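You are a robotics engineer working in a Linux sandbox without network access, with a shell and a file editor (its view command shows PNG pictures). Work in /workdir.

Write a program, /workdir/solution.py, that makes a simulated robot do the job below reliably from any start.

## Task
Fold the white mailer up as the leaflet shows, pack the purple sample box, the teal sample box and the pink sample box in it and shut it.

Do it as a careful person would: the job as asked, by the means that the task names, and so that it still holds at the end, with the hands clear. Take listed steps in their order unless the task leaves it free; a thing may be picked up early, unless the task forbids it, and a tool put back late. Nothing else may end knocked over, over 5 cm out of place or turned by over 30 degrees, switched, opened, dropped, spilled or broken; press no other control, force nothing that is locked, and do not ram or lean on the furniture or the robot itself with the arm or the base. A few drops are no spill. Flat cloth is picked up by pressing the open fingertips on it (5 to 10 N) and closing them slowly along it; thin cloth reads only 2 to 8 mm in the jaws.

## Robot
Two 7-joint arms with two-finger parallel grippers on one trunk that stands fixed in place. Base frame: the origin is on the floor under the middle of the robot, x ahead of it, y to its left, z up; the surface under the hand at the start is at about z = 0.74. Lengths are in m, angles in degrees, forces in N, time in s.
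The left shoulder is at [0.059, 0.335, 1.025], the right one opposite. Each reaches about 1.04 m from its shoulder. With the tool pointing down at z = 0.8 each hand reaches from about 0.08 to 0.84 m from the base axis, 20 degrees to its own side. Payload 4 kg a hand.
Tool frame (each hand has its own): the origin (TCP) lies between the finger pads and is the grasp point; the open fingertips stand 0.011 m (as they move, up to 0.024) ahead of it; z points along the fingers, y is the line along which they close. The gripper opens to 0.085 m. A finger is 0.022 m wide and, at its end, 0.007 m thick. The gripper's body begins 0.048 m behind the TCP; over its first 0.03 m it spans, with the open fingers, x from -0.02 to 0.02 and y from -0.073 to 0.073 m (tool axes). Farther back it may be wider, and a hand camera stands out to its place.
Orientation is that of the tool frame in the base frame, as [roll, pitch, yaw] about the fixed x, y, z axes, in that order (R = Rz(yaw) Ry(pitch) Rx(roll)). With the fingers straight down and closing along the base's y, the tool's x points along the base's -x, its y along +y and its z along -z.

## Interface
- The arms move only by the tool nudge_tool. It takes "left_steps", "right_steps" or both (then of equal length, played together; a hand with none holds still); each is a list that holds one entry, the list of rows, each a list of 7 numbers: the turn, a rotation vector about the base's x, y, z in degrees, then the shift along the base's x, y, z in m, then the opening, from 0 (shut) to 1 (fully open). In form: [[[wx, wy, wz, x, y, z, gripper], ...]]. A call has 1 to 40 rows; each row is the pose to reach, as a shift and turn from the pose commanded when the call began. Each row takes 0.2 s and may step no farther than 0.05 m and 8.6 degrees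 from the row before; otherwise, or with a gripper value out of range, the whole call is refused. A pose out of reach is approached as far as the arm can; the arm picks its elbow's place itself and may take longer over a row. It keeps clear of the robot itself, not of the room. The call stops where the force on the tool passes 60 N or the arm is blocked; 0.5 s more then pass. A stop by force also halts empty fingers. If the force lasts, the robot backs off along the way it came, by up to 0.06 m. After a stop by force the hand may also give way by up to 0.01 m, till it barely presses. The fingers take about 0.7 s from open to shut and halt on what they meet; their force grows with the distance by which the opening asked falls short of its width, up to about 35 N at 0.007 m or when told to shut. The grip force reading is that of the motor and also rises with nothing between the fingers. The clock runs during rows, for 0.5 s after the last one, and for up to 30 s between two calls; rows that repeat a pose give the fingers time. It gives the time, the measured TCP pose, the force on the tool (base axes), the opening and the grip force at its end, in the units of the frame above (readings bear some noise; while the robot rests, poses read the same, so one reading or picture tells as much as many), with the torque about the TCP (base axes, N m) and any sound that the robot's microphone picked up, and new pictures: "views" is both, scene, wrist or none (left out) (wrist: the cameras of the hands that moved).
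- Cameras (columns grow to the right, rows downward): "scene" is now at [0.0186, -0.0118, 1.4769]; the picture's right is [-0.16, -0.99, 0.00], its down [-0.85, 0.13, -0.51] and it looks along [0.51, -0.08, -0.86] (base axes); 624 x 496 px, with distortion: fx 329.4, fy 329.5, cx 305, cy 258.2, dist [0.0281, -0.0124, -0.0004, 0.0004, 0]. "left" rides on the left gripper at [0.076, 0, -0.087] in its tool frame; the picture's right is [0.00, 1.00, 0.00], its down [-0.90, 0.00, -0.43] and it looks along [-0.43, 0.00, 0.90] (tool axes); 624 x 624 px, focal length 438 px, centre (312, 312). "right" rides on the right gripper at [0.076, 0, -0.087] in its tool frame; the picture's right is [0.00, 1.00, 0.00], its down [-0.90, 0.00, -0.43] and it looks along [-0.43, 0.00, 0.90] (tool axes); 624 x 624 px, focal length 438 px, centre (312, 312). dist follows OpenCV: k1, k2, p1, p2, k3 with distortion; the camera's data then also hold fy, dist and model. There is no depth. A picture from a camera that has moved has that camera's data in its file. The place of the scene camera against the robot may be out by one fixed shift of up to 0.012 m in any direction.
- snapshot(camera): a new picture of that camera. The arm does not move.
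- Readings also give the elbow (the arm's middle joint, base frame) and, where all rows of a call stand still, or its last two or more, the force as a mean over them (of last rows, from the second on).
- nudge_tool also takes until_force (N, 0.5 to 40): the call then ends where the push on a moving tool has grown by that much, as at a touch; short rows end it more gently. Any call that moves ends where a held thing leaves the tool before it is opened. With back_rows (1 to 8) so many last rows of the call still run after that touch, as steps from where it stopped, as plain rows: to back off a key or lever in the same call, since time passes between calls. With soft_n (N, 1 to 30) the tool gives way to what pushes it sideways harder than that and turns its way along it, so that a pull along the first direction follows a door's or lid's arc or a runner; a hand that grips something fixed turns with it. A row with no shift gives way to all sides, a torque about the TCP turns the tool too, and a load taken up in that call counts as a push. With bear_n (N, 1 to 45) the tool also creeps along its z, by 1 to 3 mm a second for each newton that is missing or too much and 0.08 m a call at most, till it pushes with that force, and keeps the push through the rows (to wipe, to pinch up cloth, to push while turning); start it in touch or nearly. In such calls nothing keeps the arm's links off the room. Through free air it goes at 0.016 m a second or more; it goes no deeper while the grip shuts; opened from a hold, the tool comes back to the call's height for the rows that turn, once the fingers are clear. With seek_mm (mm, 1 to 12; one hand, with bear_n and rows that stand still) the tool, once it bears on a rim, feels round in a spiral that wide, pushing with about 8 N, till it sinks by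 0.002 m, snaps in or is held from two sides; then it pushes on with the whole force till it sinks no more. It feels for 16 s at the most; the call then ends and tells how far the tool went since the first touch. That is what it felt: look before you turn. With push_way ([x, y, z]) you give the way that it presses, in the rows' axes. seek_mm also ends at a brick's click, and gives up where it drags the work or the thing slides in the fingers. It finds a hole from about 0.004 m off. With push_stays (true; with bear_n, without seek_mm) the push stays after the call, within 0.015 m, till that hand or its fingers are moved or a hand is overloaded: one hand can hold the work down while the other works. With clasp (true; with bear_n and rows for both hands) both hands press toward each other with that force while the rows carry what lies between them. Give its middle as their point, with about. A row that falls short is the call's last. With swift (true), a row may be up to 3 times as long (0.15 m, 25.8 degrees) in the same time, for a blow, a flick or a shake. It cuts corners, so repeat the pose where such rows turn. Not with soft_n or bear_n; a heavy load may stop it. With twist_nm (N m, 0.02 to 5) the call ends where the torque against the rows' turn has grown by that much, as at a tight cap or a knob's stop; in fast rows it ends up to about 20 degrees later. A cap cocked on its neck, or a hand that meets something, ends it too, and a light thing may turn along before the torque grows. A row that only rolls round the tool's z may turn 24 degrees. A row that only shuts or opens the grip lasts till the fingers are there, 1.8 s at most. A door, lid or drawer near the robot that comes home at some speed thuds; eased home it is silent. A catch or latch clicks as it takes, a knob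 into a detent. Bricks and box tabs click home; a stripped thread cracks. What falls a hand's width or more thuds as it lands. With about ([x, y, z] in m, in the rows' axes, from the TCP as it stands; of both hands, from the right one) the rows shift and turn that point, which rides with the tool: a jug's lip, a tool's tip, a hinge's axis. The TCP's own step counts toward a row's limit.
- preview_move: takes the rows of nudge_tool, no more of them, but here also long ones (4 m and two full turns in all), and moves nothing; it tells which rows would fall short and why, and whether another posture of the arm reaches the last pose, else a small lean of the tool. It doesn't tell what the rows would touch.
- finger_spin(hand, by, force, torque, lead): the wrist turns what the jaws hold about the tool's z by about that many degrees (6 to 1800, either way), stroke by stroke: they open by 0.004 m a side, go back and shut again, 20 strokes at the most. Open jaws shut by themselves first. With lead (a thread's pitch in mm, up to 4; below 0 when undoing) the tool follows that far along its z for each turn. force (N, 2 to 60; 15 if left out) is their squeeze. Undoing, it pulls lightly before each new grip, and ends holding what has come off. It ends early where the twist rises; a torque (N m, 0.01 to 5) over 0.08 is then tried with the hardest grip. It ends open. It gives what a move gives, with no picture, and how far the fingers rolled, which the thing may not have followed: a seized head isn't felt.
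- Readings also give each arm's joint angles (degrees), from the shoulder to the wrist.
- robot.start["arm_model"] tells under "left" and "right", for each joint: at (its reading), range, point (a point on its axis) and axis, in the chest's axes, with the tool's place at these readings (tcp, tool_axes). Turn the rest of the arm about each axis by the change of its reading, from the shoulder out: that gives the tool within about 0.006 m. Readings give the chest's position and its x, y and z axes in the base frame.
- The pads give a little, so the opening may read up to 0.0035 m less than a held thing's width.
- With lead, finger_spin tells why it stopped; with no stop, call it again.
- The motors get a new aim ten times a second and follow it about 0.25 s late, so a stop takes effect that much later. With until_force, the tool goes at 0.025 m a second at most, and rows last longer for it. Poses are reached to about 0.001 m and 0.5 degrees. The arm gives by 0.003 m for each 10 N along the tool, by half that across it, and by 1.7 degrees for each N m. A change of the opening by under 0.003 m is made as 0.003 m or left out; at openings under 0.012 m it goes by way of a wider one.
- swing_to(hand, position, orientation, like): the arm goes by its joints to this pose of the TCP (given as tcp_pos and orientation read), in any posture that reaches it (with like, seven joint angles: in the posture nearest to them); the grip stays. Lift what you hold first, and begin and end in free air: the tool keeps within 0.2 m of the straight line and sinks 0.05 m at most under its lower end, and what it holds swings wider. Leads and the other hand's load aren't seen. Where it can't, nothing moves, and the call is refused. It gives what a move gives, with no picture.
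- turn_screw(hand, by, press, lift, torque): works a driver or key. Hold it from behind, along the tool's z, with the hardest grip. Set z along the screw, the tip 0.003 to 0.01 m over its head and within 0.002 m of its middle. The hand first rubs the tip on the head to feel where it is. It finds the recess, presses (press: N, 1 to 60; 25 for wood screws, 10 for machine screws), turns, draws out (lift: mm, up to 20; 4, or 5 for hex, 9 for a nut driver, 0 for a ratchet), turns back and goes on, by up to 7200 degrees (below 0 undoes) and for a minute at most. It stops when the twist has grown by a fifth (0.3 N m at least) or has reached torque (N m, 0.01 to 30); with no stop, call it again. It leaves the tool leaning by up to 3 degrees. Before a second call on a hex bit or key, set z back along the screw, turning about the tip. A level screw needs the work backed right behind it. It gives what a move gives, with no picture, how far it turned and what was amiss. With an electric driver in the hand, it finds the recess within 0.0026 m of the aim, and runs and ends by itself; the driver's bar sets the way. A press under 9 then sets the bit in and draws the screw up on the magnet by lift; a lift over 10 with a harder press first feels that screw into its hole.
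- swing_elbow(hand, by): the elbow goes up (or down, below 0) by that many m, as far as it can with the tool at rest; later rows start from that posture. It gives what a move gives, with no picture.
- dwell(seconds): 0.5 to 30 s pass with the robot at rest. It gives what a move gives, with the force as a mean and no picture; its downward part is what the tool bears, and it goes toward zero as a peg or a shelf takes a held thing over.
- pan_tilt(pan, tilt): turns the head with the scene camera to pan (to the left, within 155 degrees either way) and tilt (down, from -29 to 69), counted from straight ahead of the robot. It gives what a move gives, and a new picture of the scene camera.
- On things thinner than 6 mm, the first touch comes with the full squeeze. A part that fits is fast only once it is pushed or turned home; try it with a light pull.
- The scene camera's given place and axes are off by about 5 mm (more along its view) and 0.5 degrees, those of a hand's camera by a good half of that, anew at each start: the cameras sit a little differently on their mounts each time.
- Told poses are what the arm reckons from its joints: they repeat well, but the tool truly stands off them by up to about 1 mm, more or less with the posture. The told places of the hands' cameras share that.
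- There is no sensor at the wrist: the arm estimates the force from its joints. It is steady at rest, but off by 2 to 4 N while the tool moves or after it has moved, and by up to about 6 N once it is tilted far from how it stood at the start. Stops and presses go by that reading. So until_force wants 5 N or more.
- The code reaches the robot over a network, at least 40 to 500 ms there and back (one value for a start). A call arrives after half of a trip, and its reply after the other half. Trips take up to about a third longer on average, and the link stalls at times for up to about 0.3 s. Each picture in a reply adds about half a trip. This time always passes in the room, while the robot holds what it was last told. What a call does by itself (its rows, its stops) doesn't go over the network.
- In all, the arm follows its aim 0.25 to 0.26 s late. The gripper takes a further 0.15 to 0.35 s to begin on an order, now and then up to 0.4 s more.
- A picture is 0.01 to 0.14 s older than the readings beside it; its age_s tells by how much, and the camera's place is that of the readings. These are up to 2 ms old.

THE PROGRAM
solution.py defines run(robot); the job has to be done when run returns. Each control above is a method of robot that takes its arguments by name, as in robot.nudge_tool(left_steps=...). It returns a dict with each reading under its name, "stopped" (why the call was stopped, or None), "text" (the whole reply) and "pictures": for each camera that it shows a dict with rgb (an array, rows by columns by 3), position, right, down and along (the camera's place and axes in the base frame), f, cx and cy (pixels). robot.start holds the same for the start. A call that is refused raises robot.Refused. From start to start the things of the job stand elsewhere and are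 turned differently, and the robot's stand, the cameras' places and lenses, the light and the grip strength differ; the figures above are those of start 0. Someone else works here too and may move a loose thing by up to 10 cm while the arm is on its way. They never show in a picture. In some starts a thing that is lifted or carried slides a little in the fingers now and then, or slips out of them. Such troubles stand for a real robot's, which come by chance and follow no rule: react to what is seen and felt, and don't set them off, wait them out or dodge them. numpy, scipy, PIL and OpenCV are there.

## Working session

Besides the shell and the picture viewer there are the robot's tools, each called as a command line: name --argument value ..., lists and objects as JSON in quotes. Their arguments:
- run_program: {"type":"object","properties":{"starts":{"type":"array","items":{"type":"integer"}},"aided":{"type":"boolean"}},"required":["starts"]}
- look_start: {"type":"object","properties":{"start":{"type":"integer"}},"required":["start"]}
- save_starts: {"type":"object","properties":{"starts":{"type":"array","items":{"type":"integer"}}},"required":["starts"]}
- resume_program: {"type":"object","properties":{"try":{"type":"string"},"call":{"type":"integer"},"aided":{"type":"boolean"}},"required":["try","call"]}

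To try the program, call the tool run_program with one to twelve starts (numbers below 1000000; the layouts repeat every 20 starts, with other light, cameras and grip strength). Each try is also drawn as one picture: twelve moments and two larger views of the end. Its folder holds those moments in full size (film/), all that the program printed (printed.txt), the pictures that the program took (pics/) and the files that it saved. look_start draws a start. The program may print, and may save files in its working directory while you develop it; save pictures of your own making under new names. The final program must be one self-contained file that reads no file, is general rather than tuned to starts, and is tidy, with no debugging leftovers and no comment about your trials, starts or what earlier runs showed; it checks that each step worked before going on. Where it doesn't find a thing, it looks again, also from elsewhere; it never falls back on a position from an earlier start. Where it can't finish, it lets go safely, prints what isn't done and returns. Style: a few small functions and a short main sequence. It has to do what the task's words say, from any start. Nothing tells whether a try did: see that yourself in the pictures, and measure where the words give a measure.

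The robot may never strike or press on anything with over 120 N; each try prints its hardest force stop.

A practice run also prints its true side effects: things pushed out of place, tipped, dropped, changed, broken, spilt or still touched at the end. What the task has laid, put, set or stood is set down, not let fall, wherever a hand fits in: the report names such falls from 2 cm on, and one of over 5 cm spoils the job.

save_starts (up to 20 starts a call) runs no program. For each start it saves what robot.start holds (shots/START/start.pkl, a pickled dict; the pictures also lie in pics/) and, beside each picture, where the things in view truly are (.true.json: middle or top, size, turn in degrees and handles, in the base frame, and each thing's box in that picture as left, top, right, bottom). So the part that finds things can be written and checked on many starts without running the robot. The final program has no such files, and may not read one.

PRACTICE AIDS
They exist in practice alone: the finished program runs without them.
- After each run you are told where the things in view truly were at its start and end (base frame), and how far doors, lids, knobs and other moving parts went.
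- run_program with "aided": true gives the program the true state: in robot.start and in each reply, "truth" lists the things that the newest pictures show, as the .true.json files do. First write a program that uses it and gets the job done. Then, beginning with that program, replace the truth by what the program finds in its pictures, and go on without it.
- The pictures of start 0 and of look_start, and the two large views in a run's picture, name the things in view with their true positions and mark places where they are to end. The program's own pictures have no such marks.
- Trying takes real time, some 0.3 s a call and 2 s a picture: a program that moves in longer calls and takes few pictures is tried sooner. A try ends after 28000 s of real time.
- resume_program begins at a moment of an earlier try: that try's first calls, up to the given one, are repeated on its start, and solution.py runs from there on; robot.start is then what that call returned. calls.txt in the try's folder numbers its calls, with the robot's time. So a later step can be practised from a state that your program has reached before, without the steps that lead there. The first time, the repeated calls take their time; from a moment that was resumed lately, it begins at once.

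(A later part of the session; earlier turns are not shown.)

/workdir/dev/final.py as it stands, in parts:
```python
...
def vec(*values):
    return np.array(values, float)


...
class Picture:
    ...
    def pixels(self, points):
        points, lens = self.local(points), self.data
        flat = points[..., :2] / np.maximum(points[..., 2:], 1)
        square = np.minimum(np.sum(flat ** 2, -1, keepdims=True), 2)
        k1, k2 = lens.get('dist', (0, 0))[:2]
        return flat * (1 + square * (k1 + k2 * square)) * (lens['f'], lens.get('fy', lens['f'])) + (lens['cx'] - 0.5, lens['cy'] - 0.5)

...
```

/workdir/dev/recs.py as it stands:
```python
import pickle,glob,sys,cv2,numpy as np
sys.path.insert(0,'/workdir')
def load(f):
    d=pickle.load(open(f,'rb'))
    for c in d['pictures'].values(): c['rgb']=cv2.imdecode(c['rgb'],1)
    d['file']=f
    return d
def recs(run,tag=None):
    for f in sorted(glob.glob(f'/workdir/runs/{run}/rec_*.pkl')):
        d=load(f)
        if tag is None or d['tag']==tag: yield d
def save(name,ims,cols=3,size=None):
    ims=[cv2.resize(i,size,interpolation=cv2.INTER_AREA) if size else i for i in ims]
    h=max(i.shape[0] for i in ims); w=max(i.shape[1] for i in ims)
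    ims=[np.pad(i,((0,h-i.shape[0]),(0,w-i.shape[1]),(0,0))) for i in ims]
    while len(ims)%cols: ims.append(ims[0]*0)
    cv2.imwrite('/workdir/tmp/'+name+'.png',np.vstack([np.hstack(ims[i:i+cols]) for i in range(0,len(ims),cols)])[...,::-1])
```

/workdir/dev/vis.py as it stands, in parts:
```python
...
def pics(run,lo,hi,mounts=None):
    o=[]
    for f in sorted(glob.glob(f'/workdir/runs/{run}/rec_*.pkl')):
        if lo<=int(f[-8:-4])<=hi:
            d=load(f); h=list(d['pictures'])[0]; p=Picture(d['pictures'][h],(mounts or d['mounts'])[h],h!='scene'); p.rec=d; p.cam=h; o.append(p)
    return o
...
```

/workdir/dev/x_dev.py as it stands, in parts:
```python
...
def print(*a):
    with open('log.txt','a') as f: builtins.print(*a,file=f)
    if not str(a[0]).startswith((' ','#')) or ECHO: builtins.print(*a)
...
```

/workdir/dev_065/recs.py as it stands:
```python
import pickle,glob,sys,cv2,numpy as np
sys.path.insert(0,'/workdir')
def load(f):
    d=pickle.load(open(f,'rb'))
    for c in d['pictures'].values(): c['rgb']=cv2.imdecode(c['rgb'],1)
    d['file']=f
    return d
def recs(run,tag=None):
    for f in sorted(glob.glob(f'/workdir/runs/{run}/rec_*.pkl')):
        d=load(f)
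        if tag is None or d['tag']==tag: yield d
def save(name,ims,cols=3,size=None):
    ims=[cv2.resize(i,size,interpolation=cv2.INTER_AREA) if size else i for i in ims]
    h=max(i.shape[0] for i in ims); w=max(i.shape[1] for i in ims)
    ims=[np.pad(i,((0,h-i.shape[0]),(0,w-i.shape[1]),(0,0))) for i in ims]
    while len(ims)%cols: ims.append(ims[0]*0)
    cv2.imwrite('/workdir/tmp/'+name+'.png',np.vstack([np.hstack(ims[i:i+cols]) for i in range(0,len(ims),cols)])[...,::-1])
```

```bash
cd /workdir; cat dev/d_close.py; cat dev/x_dev.py; cat dev/mk dev/lg dev/res
```

```text
# ---------------------------------------------------------------- packing

GRIP = 5  # height of the fingertips over a sample's bottom


def on_table(g, pictures, sample):
    """Where a sample lies outside the tray, or None. The green table round it tells it from the things next door."""
    turn, origin = g.frame()
    for place, yaw in sightings(pictures, sample, turn, origin):
        ring = (place + 55 * np.c_[COMPASS.T, 0 * COMPASS[0]]) @ turn.T + origin
        if any(np.mean(picture.read(ring, picture.green)[0] > 0.1) > 0.2 for picture in pictures):
            return place, yaw


def seek(g, sample):
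    """Look for a sample behind and before the tray, and turn to the side that it lies on."""
    for x, y in ((200, 130), (200, -90), (320, 20), (150, 200)):
        pictures = both_views(g, x, y, tool(90, 15, 270))
        seen = on_table(g, pictures, sample)
        if seen:
            g.side *= 1 if seen[0][0] > 0 else -1
            return on_table(g, pictures, sample)
    raise Failed('it is not in sight')


def grips(sample, middle, yaw):
    """The ways to take a sample: the fingertips' place and the hand's turn."""
    for turn in range(0, 360, 90 if sample.size[0] == sample.size[1] else 180):
        hand = tool(yaw + turn + 270)
        yield middle + GRIP * Z + sample.ahead * hand[:, 0], rot(-hand[:, 1], sample.lean) @ hand


def awkwardness(g, tip, hand):
    """A grip is better if it is within reach, leaves the wrist unwound and keeps off the lid and the leaflet."""
    place, eased = g.to_base(WORK, tip, hand, 0)
    tilt = np.linalg.norm(rotvec(g.from_base(place, eased, 0)[1] @ hand.T))
    wound = abs(g.arms[g.name(WORK)].inverse(place, eased, 25)[6])
    body = tip + [(100, 0, -113), (100, 0, -150), (-57, 0, -113), (0, 73, -70), (0, -73, -70), (80, 0, -190)] @ hand.T
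    room = np.linalg.norm(np.maximum(abs(body) - (135, 62, 235), 0), axis=1).min()
    return tilt + max(0, wound - 150) + max(0, 45 - room) + 4 * eased[0, 0]


def take(g, sample):
    """Come down on a sample, aiming anew at each height, and grip it."""
    tip, hand = min(grips(sample, *seek(g, sample)), key=lambda grip: awkwardness(g, *grip))
    ready(g, tool(90), tool(90))
    g.swing(WORK, [*tip[:2], 180], hand)
    for height in (150, 60, 20):
        g.go(WORK, [(tip + height * Z, hand, 85)])
        seen = on_table(g, [g.picture(g.name(WORK))], sample)
        if not seen or np.linalg.norm(seen[0] - tip) > sample.ahead + 20:
            raise Failed('it has moved')
        tip, hand = max(grips(sample, *seen), key=lambda grip: grip[1][:, 0] @ hand[:, 0])
    g.go(WORK, [(tip + 17 * Z, hand, sample.size[0] + 16), tip, (tip, hand, sample.size[0] - 10)], step=8)


def check_hold(g, sample):
    if abs(g.opening(WORK) - sample.size[0]) > 5:
        raise Failed('it is not between the fingers')


def in_hand(g, sample):
    """How far a held sample sits off its planned place, in its own axes, or None if its print does not show."""
    check_hold(g, sample)
    name = g.name(WORK)
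    place, hand = g.reading(name)
    turn = hand @ tool(270, sample.lean, 270).T
    origin = place + hand[:, 2] * tip_ahead(g.gap[name]) + turn @ (0, sample.ahead, -GRIP)
    return next((place * (0, 1, 1) for place, _ in sightings([g.picture(name)], sample, turn, origin, held=True)), None)


def let_down(g, lowest):
    """Lower what the working hand holds till it rests on something, and let go of it."""
    free = g.force(WORK)[2]
    while g.at(WORK)[0][2] > lowest + 0.5 and g.force(WORK)[2] - free < 7:
        tip = g.at(WORK)[0]
        g.go(WORK, [[*tip[:2], max(lowest, tip[2] - 4)]])
    tip, hand, _ = g.at(WORK)
    g.go(WORK, [(tip + np.sign(tip[0]) * X, hand, g.opening(WORK) + 7)])
    g.go(WORK, [tip - 20 * hand[:, 2]], step=5)
    g.go(WORK, [tip - 80 * hand[:, 2]])


def carry(g, sample, seat):
    """Bring a held sample to just over its place, allowing for a slide in the fingers; gives the height to land at."""
    outward = np.sign(sample.target[0] * g.side)
    tilt, half = rot(Y, -outward * sample.inward), outward * sample.size[0] / 2
    edge = vec(sample.target[0] * g.side - half, sample.target[1], CARD + 1.5)
    tip, hand = edge + tilt @ vec(half, -sample.ahead, GRIP), tool(270, sample.lean, 270)
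    g.go(WORK, [g.at(WORK)[0] + 30 * Z, g.at(WORK)[0] + 150 * Z])
    check_hold(g, sample)
    g.swing(WORK, [210, -40, 150], hand)
    check_hold(g, sample)
    g.go(WORK, [([tip[0], -40, 125], tilt @ hand)])
    now = in_hand(g, sample)
    if now is not None and seat is not None and np.linalg.norm(now - seat) > 4:
        tip -= tilt @ np.clip(now - seat, -10, 10)
    g.go(WORK, [tip + vec(-6 * outward, -8, 85), tip + vec(0, -2, 35), tip + 20 * Z])
    check_hold(g, sample)
    return tip[2]


def pack(g, name):
    sample = SAMPLES[name]
    take(g, sample)
    seat = in_hand(g, sample)
    if seat is not None and np.linalg.norm(seat) > 9:
        raise Failed('it sits badly between the fingers')
    try:
        let_down(g, carry(g, sample, seat))
    except Failed:
        if g.opening(WORK) > g.at(WORK)[2] + 5:
            let_down(g, GRIP)
        raise
    g.go(WORK, [[0, -30, 150], ([100, -30, 200], tool(235))])


# ---------------------------------------------------------------- shutting

def steady(g, hand):
    """Keep the tray from sliding: the holding hand bears on the far ridge, clear of the lid's way."""
    holder = tool(180, 25, 180)
    ready(g, hand, holder)
    g.go(HOLD, [([-110, -20, 110], holder, 40), [-93, -20, 72]])
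    g.go(HOLD, [[-93, -20, 47]], step=6)


def behind_wing(bend):
    hand = blend(bend, [(0, 0, 18, 0), (60, 0, 20, -3), (110, 10, 14, -14), (160, 20, 5, -30)])
    bends = {'back': 89, 'lid': 10 * np.cos(np.radians(bend)), 'right wing': bend}
    return against('right wing', bends, (121, 172), hand), hand


def fold_wing(g):
    tip, hand = behind_wing(-25)
    steady(g, hand)
    g.go(WORK, [tip + vec(70, 0, 50), tip + 35 * X, tip] + [behind_wing(bend) for bend in range(-15, 166, 9)])
    g.wait(4)
    g.go(WORK, [behind_wing(bend) for bend in range(160, 109, -10)] + [behind_wing(110)[0] - 25 * Y, [110, -50, 150]])


def on_flap(lid, tuck, spot):
    """The fingertips bear on the tuck flap: on its edge while it points up, else with a corner on its face."""
    bends = {'back': 90, 'lid': lid, 'tuck': tuck}
    if lid + tuck < 90:
        return spot_on('tuck', bends, 0, 288) + 3 * Y
    return spot_on('tuck', bends, 0, spot) - 11 * Y


def crease_flap(g):
    """Bow the upright lid forward by the flap's edge, and press along the lid till the flap buckles over."""
    steady(g, tool(90))
    top = on_flap(g.bend('back') + g.bend('lid') - 90, g.bend('tuck'), 274)
    g.go(WORK, [[200, 40, 270], top + 35 * Z, top + 6 * Z])
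    g.go(WORK, [top - 4 * Z], step=3)
    path = [(4, 2, 4), (8, 5, 4), (9, 15, 4), (10, 25, 4), (11, 40, 2), (12, 60, 2), (12, 76, 2), (12, 88, 2), (10, 106, 2)]
    g.go(WORK, [on_flap(lid, tuck, 274) - depth * Z for lid, tuck, depth in path if tuck > g.bend('tuck')], step=4)
    g.wait(4)
    g.go(WORK, [on_flap(10, tuck, 274) for tuck in (95, 80)] + [[0, -20, 245]], step=10)


def on_lid(lid):
    return against('lid', {'back': 90, 'lid': lid}, (0, np.interp(lid, [20, 80], [212, 208])), tool(90))


def crease_lid(g):
    steady(g, tool(90))
    arc = [on_lid(lid) for lid in np.linspace(g.bend('lid') - 12, 86, 20)]
    g.go(WORK, [[200, 40, 250], [*arc[0][:2], 245]] + arc)
    g.wait(4)
    g.go(WORK, [on_lid(lid) for lid in range(80, 44, -5)] + [on_lid(45) + 35 * Z])


def tuck_in(g):
    """Push the flap back under the lid till its edge is past the front wall, and draw it down behind that."""
    steady(g, tool(90))
    first = on_flap(g.bend('lid'), g.bend('tuck'), 268)
    path = [(60, 72), (60, 85), (58, 98), (55, 106), (54, 114), (59, 114), (65, 113), (70, 108)]
    g.go(WORK, [first + vec(120, 0, 65), first + 45 * Z, first + 5 * Z])
    g.go(WORK, [first] + [on_flap(*bends, 268) for bends in path], step=5)
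    g.go(WORK, [g.at(WORK)[0] + vec(0, -15, 3), [0, -80, 160]], step=10)


def press_lid(g):
    ready(g, tool(90), tool(90))
    g.go(WORK, [[0, -20, 170], on_lid(60) + 10 * Z])
    g.go(WORK, [on_lid(lid) for lid in range(60, 91, 5)] + [on_lid(90) - 4 * Z], step=5)
    g.wait(4)
    g.go(WORK, [on_lid(90) + 60 * Z])


def shut(g):
    for g.side in (-1, 1):
        until(g, lambda: g.bend('right wing') > 89, fold_wing, right_wing=97)
    g.side = nearer_side(g, 0, 0)
    until(g, lambda: g.bend('tuck') > 50, crease_flap, tuck=61, lid=4)
    until(g, lambda: g.bend('lid') > 42, crease_lid, lid=50)
    until(g, lambda: g.bend('tuck') > 85, tuck_in, lid=72, tuck=101)
    until(g, lambda: g.shut, press_lid, lid=91, tuck=89)


# ---------------------------------------------------------------- the job

def run(robot):
    g = Rig(robot)
    try:
        survey(g)
        fold_tray(g)
        for name in SAMPLES:
            until(g, lambda: name in g.packed, pack, name)
        shut(g)
        print('The mailer is folded, packed and shut.')
    except (Failed, robot.Refused) as why:
        print(f'Not done, the mailer is not shut (packed: {", ".join(g.packed) or "nothing"}): {why}')
        with suppress(Failed, robot.Refused):
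            ready(g, tool(90), tool(90))

# ---- development aids
import pickle,base64,builtins
def print(*a):
    with open('log.txt','a') as f: builtins.print(*a,file=f)
    if not str(a[0]).startswith((' ','#')) or ECHO: builtins.print(*a)
ECHO=False
np.set_printoptions(precision=1,suppress=True,linewidth=200)
TN={'front wall':'front','back wall':'back','tuck flap':'tuck'}
def tname(n):
    n=n[13:]; return TN.get(n,n.replace(' wall top',' top').replace(' wall','').replace('lid wing','wing'))
def abbr(n): return ''.join(w[0] for w in n.split()).upper() if ' ' in n else n
THINGS={}; VERBOSE=False
def parse(T):
    B={tname(n):t['now'] for n,t in T.items() if n.startswith('white mailer ') and 'now' in t}
    m=T.get('white mailer'); new=None
    if m:
        for n,t in T.items():
            if n.endswith(' ear') and n.split()[-2] not in B:
                a=np.array(t['axis']); a=a*np.sign(a[2]) if abs(a[2])>.3 else None
                if a is not None: B[n.split()[-2]]=np.degrees(np.arctan2(a[2],a@rot(Z,m['yaw'])[:,1]*(1 if 'back' in n else -1)))
        new=vec(m['centre'][0]*1000,m['centre'][1]*1000,m['yaw'])
    for side in HANDS.values():
        t=T.get(f'white mailer {side} wall top'); u=T.get(f'white mailer {side} inner wall')
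        if side+' outer' not in B and m and (t or u):
            q=rot(Z,-m['yaw'])@(np.array((t or u)['pivot'])-m['centre'])*1000
            if not t: q-=7*vec(np.sign(q[0])*np.cos(np.radians(50+B.get(side+' top',40))),0,np.sin(np.radians(50+B.get(side+' top',40))))*(q[2]<58)+vec(-6.9*np.sign(q[0]),0,0)*(q[2]>=58)
            B[side+' outer']=np.degrees(np.arctan2(q[2],abs(q[0])-88.2))
    P=[(np.array(T['white mailer '+n]['pivot'][:2])*1000,q) for n,q in (('left outer wall',(-88.3,0)),('right outer wall',(88.3,0)),('front wall',(0,-56.5)),('back wall',(0,56.4))) if 'white mailer '+n in T]
    ax=[np.degrees(np.arctan2(*(np.array(T['white mailer '+n]['axis'][:2])[::-1])))+d for n,d in (('left outer wall',-90),('right outer wall',90),('front wall',180),('back wall',0)) if 'white mailer '+n in T]
    if m:
        P+=[(new[:2].copy(),(0,0))]
        if ax: new[2]+=np.clip(np.mean([(a-new[2]+180)%360-180 for a in ax]),-.5,.5)*0.6
    elif ax: new=vec(0,0,np.mean([(a+270)%360-360+90 for a in ax])-0)
    if new is not None: new[:2]=np.mean([p-rot(Z,new[2])[:2,:2]@q for p,q in P],0)
    return new,B
class Loud:
    def __init__(s,r): s.r=r; s.start=r.start; s.Refused=r.Refused; s.n=0
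    def __getattr__(s,k):
        def f(**a):
            r=getattr(s.r,k)(**a); s.n+=1; s.last=r
            extra=[l for l in r['text'].split('\n') if l.strip() and not l.startswith(('clock','left_','right_','chest','head','left joints','right joints','left joint','right joint')) and 'swing' not in l[:12]]
            extra=[l for l in extra if not l.startswith('stops so far')]
            if extra and k not in('snapshot','preview_move'): print(f'   ! {s.n} {k}',' | '.join(extra).replace('the commanded pose is now the measured one','RESET').replace('the held thing left the tool','LEFT').replace('approached as far as the arm can','')[:200])
            return r
        return f
def mark(g,tag):
    d={k:v for k,v in g.__dict__.items() if k not in('robot','reply','arms')}; d['n']=g.robot.n
    open('states.txt','a').write(f"{tag} {g.robot.n} {base64.b64encode(pickle.dumps(d)).decode()}\n")
import sys,time
_picture,_go,_look,_survey,_init,_on_table,_in_hand,_clarity=Rig.picture,Rig.go,look,survey,Rig.__init__,on_table,in_hand,clarity
RECENT=[]; QS=[]
def picture(g,camera):
    who=sys._getframe(1).f_code.co_name
    p=_picture(g,camera); T={t['name']:t for t in g.robot.last.get('truth') or []}; THINGS.update(T); RECENT.append(T)
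    P=dict(p.data); P['rgb']=cv2.imencode('.png',np.ascontiguousarray(P['rgb']))[1]
    pickle.dump(dict(tag=who,pictures={camera:P},truth=T,pose=g.pose,bends=dict(g.bends),side=g.side,mounts=g.mounts,extra=EXPECT[0],hands={h:g.reading(h) for h in HANDS.values()}),open(f'rec_{g.robot.n:04d}.pkl','wb'))
    return p
EXPECT=[None]
def go(g,role,points,step=40):
    f=sys._getframe(1); who=f.f_code.co_name
    try: _go(g,role,points,step)
    finally:
        if who not in('park','both_views','survey','raise_hands','go'):
            open('moves.txt','a').write(f"{g.robot.n} [{g.reply['clock']:.0f}] {who}:{f.f_lineno-f.f_code.co_firstlineno} {g.name(role)[0].upper()} p{g.tip(role)} e{g.tip(role)-g.at(role)[0]} F{g.force(role)} g{g.opening(role):.0f}\n")
def clarity(*a):
    QS.append(_clarity(*a)); return QS[-1]
def report(g,tag,before,t0):
    T={}
    for t in RECENT[-2:]: T.update(t)
    o=''
    if T:
        new,B=parse(T); o=f" | err {g.pose-new if new is not None else ''} "+' '.join(f"{abbr(n)}{g.bends[n]-v:+.0f}" for n,v in B.items() if abs(g.bends[n]-v)>3.5)
        for n in g.packed:
            t=T.get(n+' sample box')
            if t and tag.startswith('pack'): o+=f" {n[:2]}{rot(Z,-g.pose[2])@(np.array(t['centre'])*1000-vec(*g.pose[:2],740))}t{t['tilt']}"
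    print(f"## {tag} {g.robot.n} {g.reply['clock']:.0f}s cpu{time.process_time()-t0:.0f} q{'/'.join(f'{q:.2f}' for q in QS)} {g.pose}",' '.join(f"{abbr(n)}={v:.0f}" for n,v in g.bends.items() if abs(v-before[n])>2.5),''.join(n[:2] for n in sorted(g.packed)),'SHUT' if g.shut else '',o)
    QS.clear(); mark(g,tag)
def look(g,expected):
    f=sys._getframe(1); before=dict(g.bends); t0=time.process_time(); EXPECT[0]=expected
    try: _look(g,expected)
    finally: report(g,f.f_locals.get('what','look').replace(' ','_')+str(g.side),before,t0)
def survey(g):
    if g.robot.n: return
    t0=time.process_time(); _survey(g); report(g,'survey',g.bends,t0)
def on_table(g,pictures,sample):
    r=_on_table(g,pictures,sample); print('    seen',g.robot.n,r and (r[0],round(r[1]))); return r
def in_hand(g,sample):
    r=_in_hand(g,sample); print('    in hand',g.robot.n,r); return r
def init(g,robot):
    resumed='arm_model' not in robot.start or robot.start['clock']>0
    if 'arm_model' not in robot.start: robot.start['arm_model']=ARM_MODEL
    _init(g,Loud(robot))
    if resumed and STATE:
        d=pickle.loads(base64.b64decode(STATE)); g.robot.n=d.pop('n'); g.__dict__.update(d)
Rig.picture,Rig.go,Rig.__init__=picture,go,init
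ARM_MODEL={'left': {'at': [-6.16, 29.62, -39.26, 81.16, 18.81, 75.91, 145.96], 'range': [[-175.0, 175.0], [-126.0, 126.0], [-175.0, 175.0], [2.0, 145.0], [-175.0, 175.0], [-117.0, 117.0], [-175.0, 175.0]], 'point': [[0.06, 0.33, -0.1284], [0.0594, 0.3353, 0.0], [0.1621, 0.3528, 0.1829], [0.2625, 0.3587, 0.3678], [0.4271, 0.2404, 0.3188], [0.5122, 0.1828, 0.2929], [0.5119, 0.1828, 0.1255]], 'axis': [[0.0, 0.0, -1.0], [-0.1073, 0.9942, 0.0], [0.4914, 0.053, 0.8693], [0.464, 0.8288, -0.3128], [0.8038, -0.5423, -0.2445], [0.5593, 0.829, -0.0001], [-0.001, 0.0006, -1.0]], 'slides': [False, False, False, False, False, False, False], 'tcp': [0.5118, 0.1828, -0.0166], 'tool_axes': [[-1.0, -0.0006, 0.001], [-0.0006, 1.0, 0.0006], [-0.001, 0.0006, -1.0]]}, 'right': {'at': [-14.08, 31.9, -50.1, 84.35, 24.77, 75.3, 141.96], 'range': [[-175.0, 175.0], [-126.0, 126.0], [-175.0, 175.0], [2.0, 145.0], [-175.0, 175.0], [-117.0, 117.0], [-175.0, 175.0]], 'point': [[0.06, -0.33, -0.1284], [0.0587, -0.3352, 0.0], [0.165, -0.3684, 0.1786], [0.2698, -0.3905, 0.3598], [0.4256, -0.2613, 0.3095], [0.5061, -0.198, 0.2826], [0.506, -0.1978, 0.1151]], 'axis': [[0.0, 0.0, 1.0], [0.2432, 0.97, 0.0], [-0.5126, 0.1285, -0.8489], [-0.4757, 0.7806, 0.4054], [-0.7618, -0.596, 0.2538], [-0.6162, 0.7876, 0.0003], [0.0001, -0.0002, 1.0]], 'slides': [False, False, False, False, False, False, False], 'tcp': [0.506, -0.1978, -0.0269], 'tool_axes': [[-1.0, 0.0, 0.0001], [0.0, 1.0, 0.0002], [-0.0001, 0.0002, -1.0]]}}
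#!/bin/sh
cd /workdir; cat dev/a_model.py dev/b_rig.py dev/v_sight.py dev/w_samples.py dev/c_steps.py dev/d_close.py > dev/final.py
if [ "$1" = final ]; then cp dev/final.py solution.py; else cat dev/final.py dev/x_dev.py dev/state.py "$@" > solution.py; fi; python3 -c "import solution"
#!/bin/sh
# dev/lg RUN FROM TO : compact log
sed -n "${2:-1},${3:-999}p" /workdir/runs/$1/log.txt | grep -v "LEFT; RESET$" | sed 's/  */ /g; s/\[ /[/g; s/ \]/]/g; s/nudge_tool //' | cut -c1-150
#!/bin/sh
# dev/res RUNDIR TAG [N]: embed the state saved at that mark
cd /workdir; grep "^$2 $3" runs/$1/states.txt | tail -1 | awk '{print "STATE=\"" $3 "\""}' > dev/state.py; grep "^$2 $3" runs/$1/states.txt | tail -1 | cut -d' ' -f1,2
```

```bash
cd /workdir; dev/lg 068_start28; echo; sed -n 1,200p runs/068_start28/moves.txt | awk '$1>=100 && $1<=330' | sed 's/  */ /g; s/\[ /[/g; s/ \]/]/g' | cut -c1-120
```

```text
## survey 33 96s cpu3 q0.77/0.83 [328.1 -74.5 -76.7] | err [-2.9 -1.5 0.1] 
## raise_front-1 54 160s cpu3 q0.89 [327.2 -75.1 -76.8] front=52 | err [-2.8 -1.1 0.] 
## push_front-1 76 210s cpu3 q0.91 [333.5 -72.7 -78.6] front=85 RFE=-7 LFE=-7 | err [-3.1 -0.7 0.1] 
## lift_back-1 97 280s cpu4 q0.95 [334.4 -73.5 -80.] back=38 | err [-3.1 -0.7 0.2] 
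## push_back-1 117 330s cpu4 q0.89 [334.5 -73.2 -80.] back=76 | err [-2.9 -0.6 0.1] 
## fold_ears1 151 427s cpu7 q0.91 [361.4 -53.1 -71.7] back=72 RFE=2 RBE=73 | err [-3.3 -0.3 0.2] 
## fold_ears1 180 510s cpu7 q0.89 [363.3 -52.5 -71.2] front=78 back=62 RFE=92 RBE=81 | err [-3. -0.6 -0.] 
## fold_ears-1 214 613s cpu7 q0.88 [372.6 -51. -73.5] front=72 back=73 LFE=101 LBE=72 | err [-3. -0.9 0.3] 
## fold_ears-1 237 676s cpu7 q0.88 [372.9 -50.8 -73.7] front=75 back=61 LFE=88 LBE=81 | err [-3.4 -0.6 0.2] 
## right_back-1 258 724s cpu4 q0.88 [372.9 -50.7 -73.8] back=77 | err [-2.8 -1.1 0.] 
## raise_side1 282 780s cpu4 q0.86 [372.3 -51. -73.9] RO=49 RI=26 | err [-2.9 -0.9 -0.] 
## roll_side1 322 888s cpu11 q0.85 [379.7 -50.9 -70.3] front=81 RFE=89 RBE=86 RT=21 RI=82 | err [-2.7 -0.9 -0.2] RI+12 RT-12 RBE+4
## roll_side1 359 998s cpu11 q0.86 [386. -49. -67.1] RFE=72 RBE=75 RT=26 RI=79 | err [-2.8 -0.7 -0.1] RI+8 RT-7 RFE-18 RBE-6
## roll_side1 396 1109s cpu11 q0.87 [391.1 -46.1 -65.1] RT=28 | err [-2.8 -0.6 0.] RI+6 RT-5 RFE-16 RBE-4
## roll_side1 433 1219s cpu11 q0.87 [396.3 -43.9 -62.6] | err [-3.1 -0.7 0.2] RI+5 RT-4 RFE-19 RBE-5
## roll_side1 470 1335s cpu12 q0.87 [400.1 -41.5 -60.6] | err [-2.8 -0.5 0.2] RI+4 RFE-18 RBE-4
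Not done, the mailer is not shut (packed: nothing): roll side did not work

102 [293] pin:3 R p[-185.4 8.3 11.8] e[0.6 0.3 -0.1] F[2.1 -1. 1.1] g70
103 [295] pin:4 R p[-185.7 8.8 3.9] e[0.3 0.8 6.3] F[1.5 -2.6 18.4] g72
104 [296] bear:5 R p[-185.5 8.2 3.5] e[-0.2 1.5 7.6] F[2.1 -2.2 21.9] g73
105 [302] push_back:8 L p[50.2 -93.9 116.6] e[0.2 -0.8 0.4] F[-0.6 1.3 1.2] g0
107 [312] push_back:10 L p[179.7 182.5 147.9] e[-0.3 -0.4 0.1] F[-0. 0.8 -1.2] g0
122 [344] pin:3 L p[-186.2 7.4 11.8] e[-0.2 -0.6 -0.1] F[0.1 1.2 -0.8] g70
123 [345] pin:4 L p[-185.6 8.4 3.3] e[0.4 0.4 5.7] F[0.9 -1.5 15.7] g72
124 [347] bear:5 L p[-185.5 7.8 3.2] e[0.1 0.5 8.5] F[-1.4 -0.8 22.3] g73
127 [351] fold_ears:8 R p[137.2 100.2 33.7] e[-0.2 -0.3 -0.1] F[-2.3 -0.3 3.3] g0
128 [356] fold_ears:9 R p[106.3 19.9 15.4] e[0.3 -0.1 0.2] F[0. 0.8 1.] g0
130 [363] fold_ears:11 R p[190. 1.2 110.] e[0. 1.2 -0.] F[-3. -0.9 0.2] g0
133 [376] fold_ears:8 R p[161.5 20.7 33.3] e[0.3 -0.3 -0.3] F[-2.2 -0.9 2.6] g0
134 [381] fold_ears:9 R p[53.7 25.7 11.1] e[-0.3 -0.3 0.7] F[-1.2 -5.2 1.3] g0
136 [388] fold_ears:11 R p[189.7 0.3 110.5] e[-0.3 0.3 0.5] F[-1.8 0.3 1.] g0
139 [393] fold_ears:8 R p[152. -112. 34.] e[-0.5 -0.5 -0.3] F[-1.7 -0.1 1.5] g0
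140 [400] fold_ears:9 R p[55.7 -27.1 8.9] e[-0.3 0.9 0.4] F[0.8 -1. 2.8] g0
142 [407] fold_ears:11 R p[190.6 -0.1 110.4] e[0.6 -0.1 0.4] F[-3.8 0.1 0.6] g0
156 [443] pin:3 L p[-186.3 7.8 12.] e[-0.3 -0.2 0.1] F[0.5 1.7 -1.5] g70
157 [445] pin:4 L p[-185.9 7.8 3.5] e[0.1 -0.2 5.9] F[-1.1 0.8 15.9] g72
158 [446] bear:5 L p[-185.9 7.9 3.1] e[0.7 -0.5 8.3] F[-0.1 0. 20.5] g73
161 [458] fold_ears:8 R p[161.4 20.6 34.1] e[0.1 -0.3 0.4] F[-1. -0.4 2.5] g0
162 [464] fold_ears:9 R p[53.6 26.2 10.6] e[-0.4 0.2 0.2] F[1.2 -1.5 2.] g0
164 [470] fold_ears:11 R p[189.5 0.2 110.6] e[-0.5 0.2 0.6] F[-2.3 -0.3 0.5] g0
167 [476] fold_ears:8 R p[152.7 -111.9 34.] e[0.1 -0.4 -0.3] F[-2.4 -0. 2.8] g0
168 [483] fold_ears:9 R p[54.9 -28.2 8.7] e[-1.1 -0.2 0.2] F[-0.5 0.9 1.2] g0
170 [490] fold_ears:11 R p[190.2 0.1 110.7] e[0.2 0.1 0.7] F[-2.4 -0.7 0.3] g0
185 [526] pin:3 R p[-185.7 8. 11.9] e[0.3 -0. 0.] F[0.8 -0.4 1.3] g70
186 [528] pin:4 R p[-185.8 8.4 4.1] e[0.2 0.4 6.5] F[1.3 -3. 16.6] g72
187 [529] bear:5 R p[-185.7 8.1 3.6] e[-0.4 1.6 8.5] F[1.6 -2.3 21.7] g72
190 [534] fold_ears:8 L p[137.7 101. 33.7] e[0.3 0.6 -0.2] F[0.3 1.7 -1.1] g0
191 [539] fold_ears:9 L p[106. 20.7 15.8] e[0. 0.7 0.6] F[0.7 1.6 -1.5] g0
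193 [545] fold_ears:11 L p[190.6 0.7 109.4] e[0.6 0.7 -0.6] F[-1. 2.7 -1.] g0
196 [558] fold_ears:8 L p[160.7 20.4 33.4] e[-0.6 -0.6 -0.3] F[-0.4 0.9 -0.1] g0
197 [563] fold_ears:9 L p[52.8 24.9 10.5] e[-1.2 -1.1 0.1] F[-1.4 -2.5 0.9] g0
199 [570] fold_ears:11 L p[188.9 0.3 109.] e[-1.1 0.3 -1.] F[-0.1 -0.6 -0.7] g0
202 [578] fold_ears:8 L p[152.4 -111.9 33.4] e[-0.1 -0.3 -0.9] F[-0.9 1. -0.5] g0
203 [584] fold_ears:9 L p[55.5 -27.8 8.2] e[-0.5 0.2 -0.3] F[0.3 2.9 -0.5] g0
205 [592] fold_ears:11 L p[189.6 -0.5 110.] e[-0.4 -0.5 -0.] F[-1.3 0.9 -0.6] g0
219 [628] pin:3 R p[-185.5 7.8 12.2] e[0.5 -0.2 0.3] F[2.8 0.1 2.1] g70
220 [630] pin:4 R p[-185.5 8.7 3.8] e[0.5 0.7 6.2] F[3.2 -2.5 16.6] g72
221 [631] bear:5 R p[-185.5 8.4 3.7] e[-1.1 1.6 8.6] F[-0.1 -2.6 21.7] g72
224 [643] fold_ears:8 L p[161.8 21. 33.5] e[0.5 0.1 -0.1] F[0. 1.7 -0.7] g0
225 [648] fold_ears:9 L p[53.8 26.2 10.9] e[-0.2 0.2 0.5] F[0.1 0.5 0.1] g0
227 [655] fold_ears:11 L p[189.6 0.3 110.2] e[-0.4 0.3 0.2] F[-1.4 0.6 0.4] g0
242 [693] pin:3 R p[-185.6 8.4 12.2] e[0.4 0.4 0.3] F[1.8 -1.6 1.4] g70
243 [694] pin:4 R p[-185.5 9.1 3.9] e[0.5 1.1 6.3] F[1.3 -3.1 15.9] g72
244 [695] bear:5 R p[-185.3 8.8 3.5] e[0.1 2.3 8.7] F[1.9 -3.3 21.3] g72
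245 [697] bear:5 R p[-185.7 8.2 3.4] e[-1.3 3.4 8.9] F[-0.4 -2.9 22.6] g72
246 [703] push_back:8 L p[50. 44.9 190.2] e[0. 0.6 0.] F[-0.1 1. -0.3] g0
248 [708] push_back:10 L p[180.3 182.2 147.9] e[0.3 -0.6 0.1] F[-1.2 1.5 -1.2] g0
263 [738] pin:3 L p[-44.9 -9.9 11.2] e[0.1 0.1 -0.7] F[0.9 0.3 1.1] g0
264 [739] pin:4 L p[-45.1 -9.6 3.4] e[-0.1 0.4 12.5] F[-5.1 -3.3 28.9] g0
265 [740] bear:5 L p[-45. -9.6 3.3] e[-0.5 2. 18.3] F[-9.7 -1.4 41.9] g0
266 [741] bear:5 L p[-45. -9.6 3.3] e[1.4 2.7 18.4] F[-7. -0.6 40.8] g0
267 [743] pry:8 R p[238.5 -12.3 8.2] e[0.5 -0.3 0.2] F[-1.4 -2.1 1.2] g0
268 [745] pry:10 R p[229.9 -11. 2.1] e[10.9 1. 2.1] F[18.5 -1. 2.9] g0
269 [750] pry:11 R p[191.4 -11.1 58.9] e[1.8 0.9 3.] F[3.6 -0.9 5.4] g0
270 [751] pry:12 R p[241.4 -12.1 4.1] e[0.4 -0.1 1.1] F[-1.6 -1.1 1.3] g0
271 [754] pry:13 R p[201.9 -11.7 38.7] e[0.5 0.3 1.4] F[1.7 0.6 0.4] g0
272 [759] raise_side:5 R p[44.4 -12.1 95.7] e[0.8 -0.1 0.9] F[0.8 -1.5 2.9] g0
274 [766] raise_side:7 R p[189.6 -11.6 109.7] e[-0.4 0.4 -0.3] F[-2. -1. 1.5] g0
287 [805] hold_back:10 L p[-86.1 24.8 80.9] e[0.3 -0.7 -0.1] F[0.9 0.7 -1.] g32
288 [808] hold_back:11 L p[-86.8 25.3 46.] e[-0.4 -0.1 0.] F[0.8 0.2 0.] g3
289 [810] hold_back:14 L p[-86.2 14.5 36.3] e[0.3 -0.4 -0.] F[0. -0.2 -0.1] g3
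290 [811] bear:5 L p[-85.7 14.1 33.5] e[0.7 -0.8 5.] F[-2. -3.2 10.3] g3
291 [812] bear:5 L p[-85.8 14. 33.2] e[0.6 -0.9 7.8] F[-2.9 -3.8 18.3] g3
292 [812] hold_back:18 L p[-86.8 17.4 35.6] e[-0.4 0.3 1.2] F[-0.6 -0.9 3.1] g3
293 [813] hold_back:19 L p[-86.2 17.3 35.8] e[-0.1 0.4 0.5] F[0.1 -0.5 0.8] g3
294 [817] reach_ridge:8 R p[92.4 -12.9 81.9] e[0.4 -0.9 0.4] F[0.3 -0.6 0.5] g0
295 [819] reach_ridge:12 R p[83.3 -12.2 71.1] e[0.1 -0.2 2.5] F[0.6 -3.5 9.5] g0
296 [821] flatten_ridge:1 R p[79.8 -12.3 67.6] e[3.3 -0.3 17.4] F[8.9 -10.2 43.5] g0
297 [822] bear:5 R p[79.6 -12.3 67.5] e[3.1 -0.3 14.8] F[8.8 -8.7 37.1] g0
299 [829] flatten_ridge:4 R p[140.1 -12.7 124.8] e[0.1 -0.7 -0.2] F[-2.5 -1. 0.1] g0
300 [834] roll_over:3 R p[104.9 -19.4 61.5] e[0.8 -0.3 0.2] F[-0.4 0.1 3.2] g56
301 [836] roll_over:4 R p[65.5 -19.5 64.4] e[1. -0.3 -0.2] F[2.9 -2.2 4.1] g48
303 [841] roll_over:5 R p[70.1 -21. 38.9] e[1.5 -1.3 0.2] F[0.2 -2.3 2.5] g36
304 [845] roll_over:6 R p[82. -18.2 32.8] e[-3. 1.8 3.2] F[-6.4 -1. 6.8] g17
305 [846] pinch_wall:6 R p[82.3 -18.2 32.8] e[-2.7 1.8 3.2] F[-6.2 -0.9 6.6] g17
306 [847] pinch_wall:8 R p[83.2 -18.7 31.1] e[-1.8 1.3 1.5] F[-4.8 0.6 4.7] g20
307 [848] pinch_wall:6 R p[85.3 -19.8 30.5] e[0.3 0.2 0.9] F[-3.1 0.4 4.9] g10
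308 [850] pinch_wall:8 R p[84.9 -19.3 29.9] e[-0.1 0.7 0.3] F[-5.1 0.7 1.5] g13
309 [852] pinch_wall:11 R p[85.4 -20.5 29.3] e[0.4 -0.5 -0.3] F[-2.1 -0.5 2.6] g45
310 [854] pinch_wall:12 R p[84.8 -20. 89.2] e[-0.2 0. -0.4] F[-0.8 -1.3 0.7] g45
311 [855] seat_tabs:1 R p[81.2 -10.1 71.] e[-0.8 -0.1 1.] F[-2. -0.5 6.5] g0
312 [857] seat_tabs:2 R p[74.8 -10.6 68.5] e[-7.2 -0.6 16.5] F[-8.7 -9.1 37.8] g0
313 [858] seat_tabs:3 R p[82.3 -9.6 99.9] e[0.3 0.4 -0.1] F[-1.9 -0.3 -0.8] g0
327 [920] hold_back:10 L p[-86.2 23.8 79.7] e[0.2 -0.8 -0.7] F[0.6 0.4 -0.1] g32
328 [922] hold_back:11 L p[-86.5 24.2 45.1] e[-0.1 -0.4 -0.2] F[0.4 1.1 0.4] g3
329 [924] hold_back:14 L p[-86.5 14.6 36.1] e[-0. -0.3 -0.2] F[-0.3 1.3 -0.2] g3
330 [925] bear:5 L p[-85.2 14.3 34.] e[1.3 -0.7 5.5] F[-2.5 -2.6 9.7] g3
```

```bash
cd /workdir; dev/lg 068_start24 1 30; echo; awk '$1>=250 && $1<=330' runs/068_start24/moves.txt | sed 's/  */ /g; s/\[ /[/g; s/ \]/]/g' | cut -c1-120; cat dev/vis.py; cat dev/py
```

```text
## survey 33 93s cpu2 q0.73/0.83 [348.3 -37.2 -66.2] | err [-1.6 0. -0.3] 
## raise_front-1 55 155s cpu3 q0.90 [347.5 -38.6 -66.3] front=52 | err [-1.2 -0.1 -0.2] 
## push_front-1 76 203s cpu3 q0.91 [351.1 -36.7 -67.5] front=70 RFE=-7 LFE=-7 | err [-1.9 0.1 -0.5] 
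## push_front-1 99 256s cpu3 q0.92 [351.4 -36.6 -67.5] front=84 | err [-1.6 -0.1 -0.5] 
 ! 115 right hand out of reach, : row 13 (row 13: joint 6, 7 at its end (1 is at the shoulder); short by 0.004 m and 1.0 degrees)
## lift_back-1 120 327s cpu4 q0.94 [352. -37.5 -68.7] back=36 | err [-1.4 0.1 -0.] 
## push_back-1 139 372s cpu4 q0.90 [351.7 -37.6 -68.8] back=76 | err [-1.2 0.2 0.1] 
## fold_ears1 174 468s cpu7 q0.91 [353.5 -36.3 -68.2] front=79 back=60 RFE=92 RBE=80 | err [-1.6 0.4 -0.1] 
## fold_ears-1 208 568s cpu7 q0.90 [354.5 -36.4 -68.6] LFE=91 LBE=80 | err [-1.2 -0.4 -0.4] 
## right_back-1 227 612s cpu4 q0.89 [354.3 -36.3 -68.6] back=77 | err [-1.4 -0.3 -0.4] 
## raise_side1 251 667s cpu4 q0.87 [353.5 -35.4 -68.7] RO=49 RI=27 | err [-1.6 0.4 0.2] 
## roll_side1 289 772s cpu10 q0.89 [354.2 -33. -68.5] front=84 back=89 RBE=90 RO=90 RT=93 RI=86 | err [-1.4 0.1 -0.4] RT+24 RI-22
## roll_side1 329 889s cpu55 q0.43/0.42/0.82 [353.6 -33.6 -68.5] back=76 RBE=79 RO=52 RT=70 RI=40 | err [-1.5 -0.6 -0.4] RI-25 RT+22
## roll_side1 366 1013s cpu12 q0.87 [359.2 -32.7 -65.7] RFE=82 RBE=84 RT=52 RI=55 | err [-1.2 0. 0.1] RI-10 RT+10 RFE-7 RBE+4
## roll_side1 403 1124s cpu11 q0.86 [363.3 -30.9 -63.8] RFE=85 RT=49 RI=59 | err [-1.4 -0. 0.2] RI-6 RT+6 RFE-4 RBE+4
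 ! 430 heard: click, click
## roll_side1 440 1239s cpu10 q0.85 [363.3 -28. -64.3] front=88 back=90 RFE=90 RBE=90 RO=90 RT=93 RI=86 | err [-1. 0.7 0.] 
## raise_side-1 465 1302s cpu4 q0.86 [359.9 -28. -64.4] LBE=85 LO=48 LI=28 | err [-0.9 0.8 -0.1] 
 ! 495 heard: click, click
## roll_side-1 504 1386s cpu12 q0.79 [357.1 -27.4 -65.] LBE=90 LO=90 LT=93 LI=86 | err [-0.6 0.6 -0.1] 
 seen 512 (array([202.7, 205.9, -0.]), 76)
 seen 512 (array([202.7, 205.9, -0.]), 76)
 seen 519 (array([202.7, 204.7, -0.]), 76)
 seen 521 (array([202.7, 204.3, -0.]), 76)
 seen 523 (array([202.5, 204.4, -0.]), 77)

256 [692] hold_back:10 L p[-85.1 25.4 80.8] e[1.3 -0.7 -0.6] F[-0.3 -2.1 2.3] g32
257 [695] hold_back:11 L p[-86.1 26.2 46.4] e[0.3 0.1 -0.] F[-1.8 -1.2 1.] g3
258 [696] hold_back:14 L p[-86.2 15.1 36.2] e[0.2 0.2 -0.1] F[-1.6 -0.3 -0.7] g3
259 [698] bear:5 L p[-85.9 13.5 34.3] e[0.6 -1.4 6.] F[-5.4 -3.2 11.9] g3
260 [698] bear:5 L p[-85.9 13.5 34.3] e[0.6 -1.4 8.4] F[-6.1 -3. 15.9] g3
261 [699] hold_back:18 L p[-86.4 17.2 36.6] e[0.1 0.1 1.1] F[-3.9 -1.3 1.1] g3
262 [700] hold_back:19 L p[-86.4 17. 36.7] e[0.1 0. 0.2] F[-2.9 -1.4 -1.] g3
263 [703] reach_ridge:8 R p[91.8 -11. 82.] e[-0.2 1. 0.5] F[2.1 -1.6 0.7] g0
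264 [705] reach_ridge:12 R p[83.6 -11.1 71.5] e[0.4 0.9 2.9] F[2.7 -1.5 9.] g0
265 [707] flatten_ridge:1 R p[79.4 -11.4 67.2] e[2.9 0.6 17.] F[10. -8.6 39.9] g0
267 [714] flatten_ridge:4 R p[139.6 -11.3 125.2] e[-0.4 0.7 0.2] F[-0.8 -0.3 0.7] g0
268 [719] roll_over:3 R p[103.8 -18.5 61.6] e[-0.4 0.6 0.2] F[3.1 0.1 1.4] g56
269 [722] roll_over:4 R p[64.4 -19.6 64.5] e[-0.1 -0.3 -0.1] F[4.4 -0.8 2.2] g48
270 [725] roll_over:5 R p[68.6 -18.7 40.1] e[0. 1. 1.4] F[1.8 -1.4 4.9] g35
271 [729] roll_over:6 R p[81.2 -18.4 32.4] e[-3.8 1.6 2.8] F[-5.8 -0.4 8.9] g17
272 [729] pinch_wall:6 R p[81.3 -18.4 32.7] e[-3.7 1.6 3.1] F[-5.6 -0.4 9.1] g16
273 [732] pinch_wall:8 R p[83.6 -18.5 30.9] e[-1.4 1.5 1.3] F[-2.5 1.1 3.3] g16
274 [733] pinch_wall:6 R p[84.2 -18.7 31.] e[-0.8 1.3 1.4] F[-1.9 2.1 3.5] g9
275 [735] pinch_wall:8 R p[84.6 -19.6 29.2] e[-0.4 0.4 -0.4] F[0. 0.3 0.7] g16
276 [736] pinch_wall:11 R p[84.2 -19.3 29.6] e[-0.8 0.7 0.] F[0.4 -0.4 0.9] g45
277 [737] pinch_wall:12 R p[84.6 -20. 90.5] e[-0.4 0. 0.9] F[0.3 0.4 -0.7] g45
278 [739] seat_tabs:1 R p[81.8 -9.7 70.3] e[-0.2 0.3 0.3] F[0.2 -1.1 2.] g0
279 [741] seat_tabs:2 R p[81.7 -9.4 67.5] e[-0.3 0.6 15.5] F[2.7 -9.6 36.9] g0
280 [742] seat_tabs:3 R p[81.2 -10. 100.2] e[-0.8 0. 0.2] F[0.8 -0.2 0.9] g0
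294 [792] pin:3 L p[-44.5 -10.2 12.3] e[0.5 -0.2 0.4] F[-2.5 -2. 1.2] g0
295 [794] pin:4 L p[-44.8 -9.9 3.8] e[0.2 0.1 12.9] F[-7.6 -2.4 28.4] g0
296 [794] bear:5 L p[-44.7 -10. 3.7] e[1.1 1.2 19.] F[-10.6 -1.6 41.8] g0
297 [795] bear:5 L p[-44.7 -9.9 3.7] e[3.4 2.1 19.1] F[-7.5 -1.5 42.9] g0
298 [800] roll_side:10 R p[85.3 -18.5 41.4] e[0.3 1.5 -0.2] F[-0.5 -0.4 1.7] g55
299 [801] pinch_wall:6 R p[86.1 -18.9 34.2] e[1.1 1.1 4.6] F[-0.3 -1.5 18.3] g10
300 [803] pinch_wall:8 R p[85.2 -19. 29.] e[0.2 1. -0.6] F[0.7 -0.9 1.7] g16
301 [804] pinch_wall:11 R p[85.1 -18.6 29.] e[0.1 1.4 -0.6] F[-0.4 -1.3 2.4] g45
302 [806] pinch_wall:12 R p[85.7 -19.3 90.1] e[0.7 0.7 0.5] F[1.3 -0.1 0.3] g45
303 [808] seat_tabs:1 R p[82.7 -9.2 70.1] e[0.7 0.8 0.1] F[0.8 -0.4 1.2] g0
304 [809] seat_tabs:2 R p[82.7 -8.5 67.3] e[0.7 1.5 15.3] F[0.8 -9.1 39.4] g0
305 [810] seat_tabs:3 R p[82.8 -8.4 100.2] e[0.8 1.6 0.2] F[0.8 -0.9 -1.2] g0
from recs import *
import time, solution as S
from solution import *
from builtins import print
np.set_printoptions(precision=1,suppress=True,linewidth=200)
FLAT=dict.fromkeys(PANELS,0)
def draw(p,pose,bends,z=1.5,crop=None):
    im=cv2.resize(p.data['rgb'],None,fx=z,fy=z,interpolation=cv2.INTER_CUBIC)
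    for l,c in zip(lines_in_view(p,*frames(pose,bends)),((0,255,255),(255,0,0))):
        for u in (p.pixels(l[2])+.5)*z-.5: cv2.circle(im,tuple(np.int32(u*16)),16,c,-1,cv2.LINE_AA,4)
    return im[:int(480*z)]
def calib(run,verbose=True):
    R=list(recs(run)); M={h:np.zeros(6) for h in('left','right','scene')}
    C=[d for d in R if d['tag']=='cal']+[d for d in R if d['tag']=='look'][:1 if any(d['tag']=='cal' for d in R) else 4]
    P=[Picture(c,M[h],True) for d in C for h,c in d['pictures'].items() if h!='scene']
    true=parse(C[-1]['truth'])[0]; t=time.time()
    pose=search_pose(P,true+[9,-7,2],FLAT,24,6,6)
    pose,_=refine(P,pose,FLAT,[M['left'],M['right']],(10,8,6,4,3,2,2))
    if verbose: print(run,'err',pose-true,'L',M['left'][:3],M['left'][3:]*10,'R',M['right'][:3],M['right'][3:]*10,f'{evidence(P,pose,FLAT)} {time.time()-t:.1f}s')
    return R,M,P,pose
def truth_of(d):
    p,B=parse(d['truth']); return p,B
def follow(run,show=None,lo=0,hi=99,cams=('left','right')):
    R,M,P,pose=calib(run); bends=dict(FLAT); ims=[]
    L=[d for d in R if d['tag']=='look']
    if run<'065': L=L[3:]
    for i,d in enumerate(L):
        if i==0 or i>hi: continue
        P=[Picture(c,M[h],True) for h,c in d['pictures'].items() if h!='scene']; t=time.time()
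        if i==lo: pose,bends=d['pose'],dict(d['bends'])
        if i<lo: continue
        pose,bends,q=track(P,pose,bends,d['extra'],28)
        tp,B=truth_of(d)
        e=np.r_[rot(Z,-tp[2])[:2,:2]@(pose-tp)[:2],(pose-tp)[2]]
        print(f'{i:2d} q{q:.2f} {time.time()-t:.0f}s',e,' '.join(f"{abbr(n)}={v:.0f}{bends[n]-v:+.1f}" for n,v in B.items() if abs(bends[n]-v)>2.5 or n in d['extra'] and (abs(bends[n]-v)>1 or n in('front','back'))))
        if show and i in show: ims+=[draw(p,pose,bends) for p in P]
    if ims: save('a',ims,2)
def pics(run,lo,hi,mounts=None):
    o=[]
    for f in sorted(glob.glob(f'/workdir/runs/{run}/rec_*.pkl')):
        if lo<=int(f[-8:-4])<=hi:
            d=load(f); h=list(d['pictures'])[0]; p=Picture(d['pictures'][h],(mounts or d['mounts'])[h],h!='scene'); p.rec=d; p.cam=h; o.append(p)
    return o
def true_state(P):
    T={}
    for p in P: T.update(p.rec['truth'])
    return parse(T)
#!/bin/sh
cd /workdir; (echo "import sys; sys.path.insert(0,'/workdir/dev')"; cat) > /tmp/_c.py; python3 /tmp/_c.py
```

```bash
cd /workdir; dev/mk; dev/py <<'EOF'
from vis import *
import inspect
print(inspect.getsource(save))
ims=[]
for run,ns in (('068_start28',(282,322)),('068_start24',(251,289))):
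    for n in ns:
        P=pics(run,n-2,n)
        for p in P:
            im=p.data['rgb']; c=p.pixels(vec(*p.rec['pose'][:2],770)).astype(int)
            x0=max(0,c[0]-170); y0=max(0,c[1]-170)
            ims.append(cv2.resize(im[y0:y0+300,x0:x0+340],None,fx=1.5,fy=1.5,interpolation=cv2.INTER_CUBIC))
save('a',ims,4,(510,450))
EOF
```

```text
def save(name,ims,cols=3,size=None):
    ims=[cv2.resize(i,size,interpolation=cv2.INTER_AREA) if size else i for i in ims]
    h=max(i.shape[0] for i in ims); w=max(i.shape[1] for i in ims)
    ims=[np.pad(i,((0,h-i.shape[0]),(0,w-i.shape[1]),(0,0))) for i in ims]
    while len(ims)%cols: ims.append(ims[0]*0)
    cv2.imwrite('/workdir/tmp/'+name+'.png',np.vstack([np.hstack(ims[i:i+cols]) for i in range(0,len(ims),cols)])[...,::-1])
```

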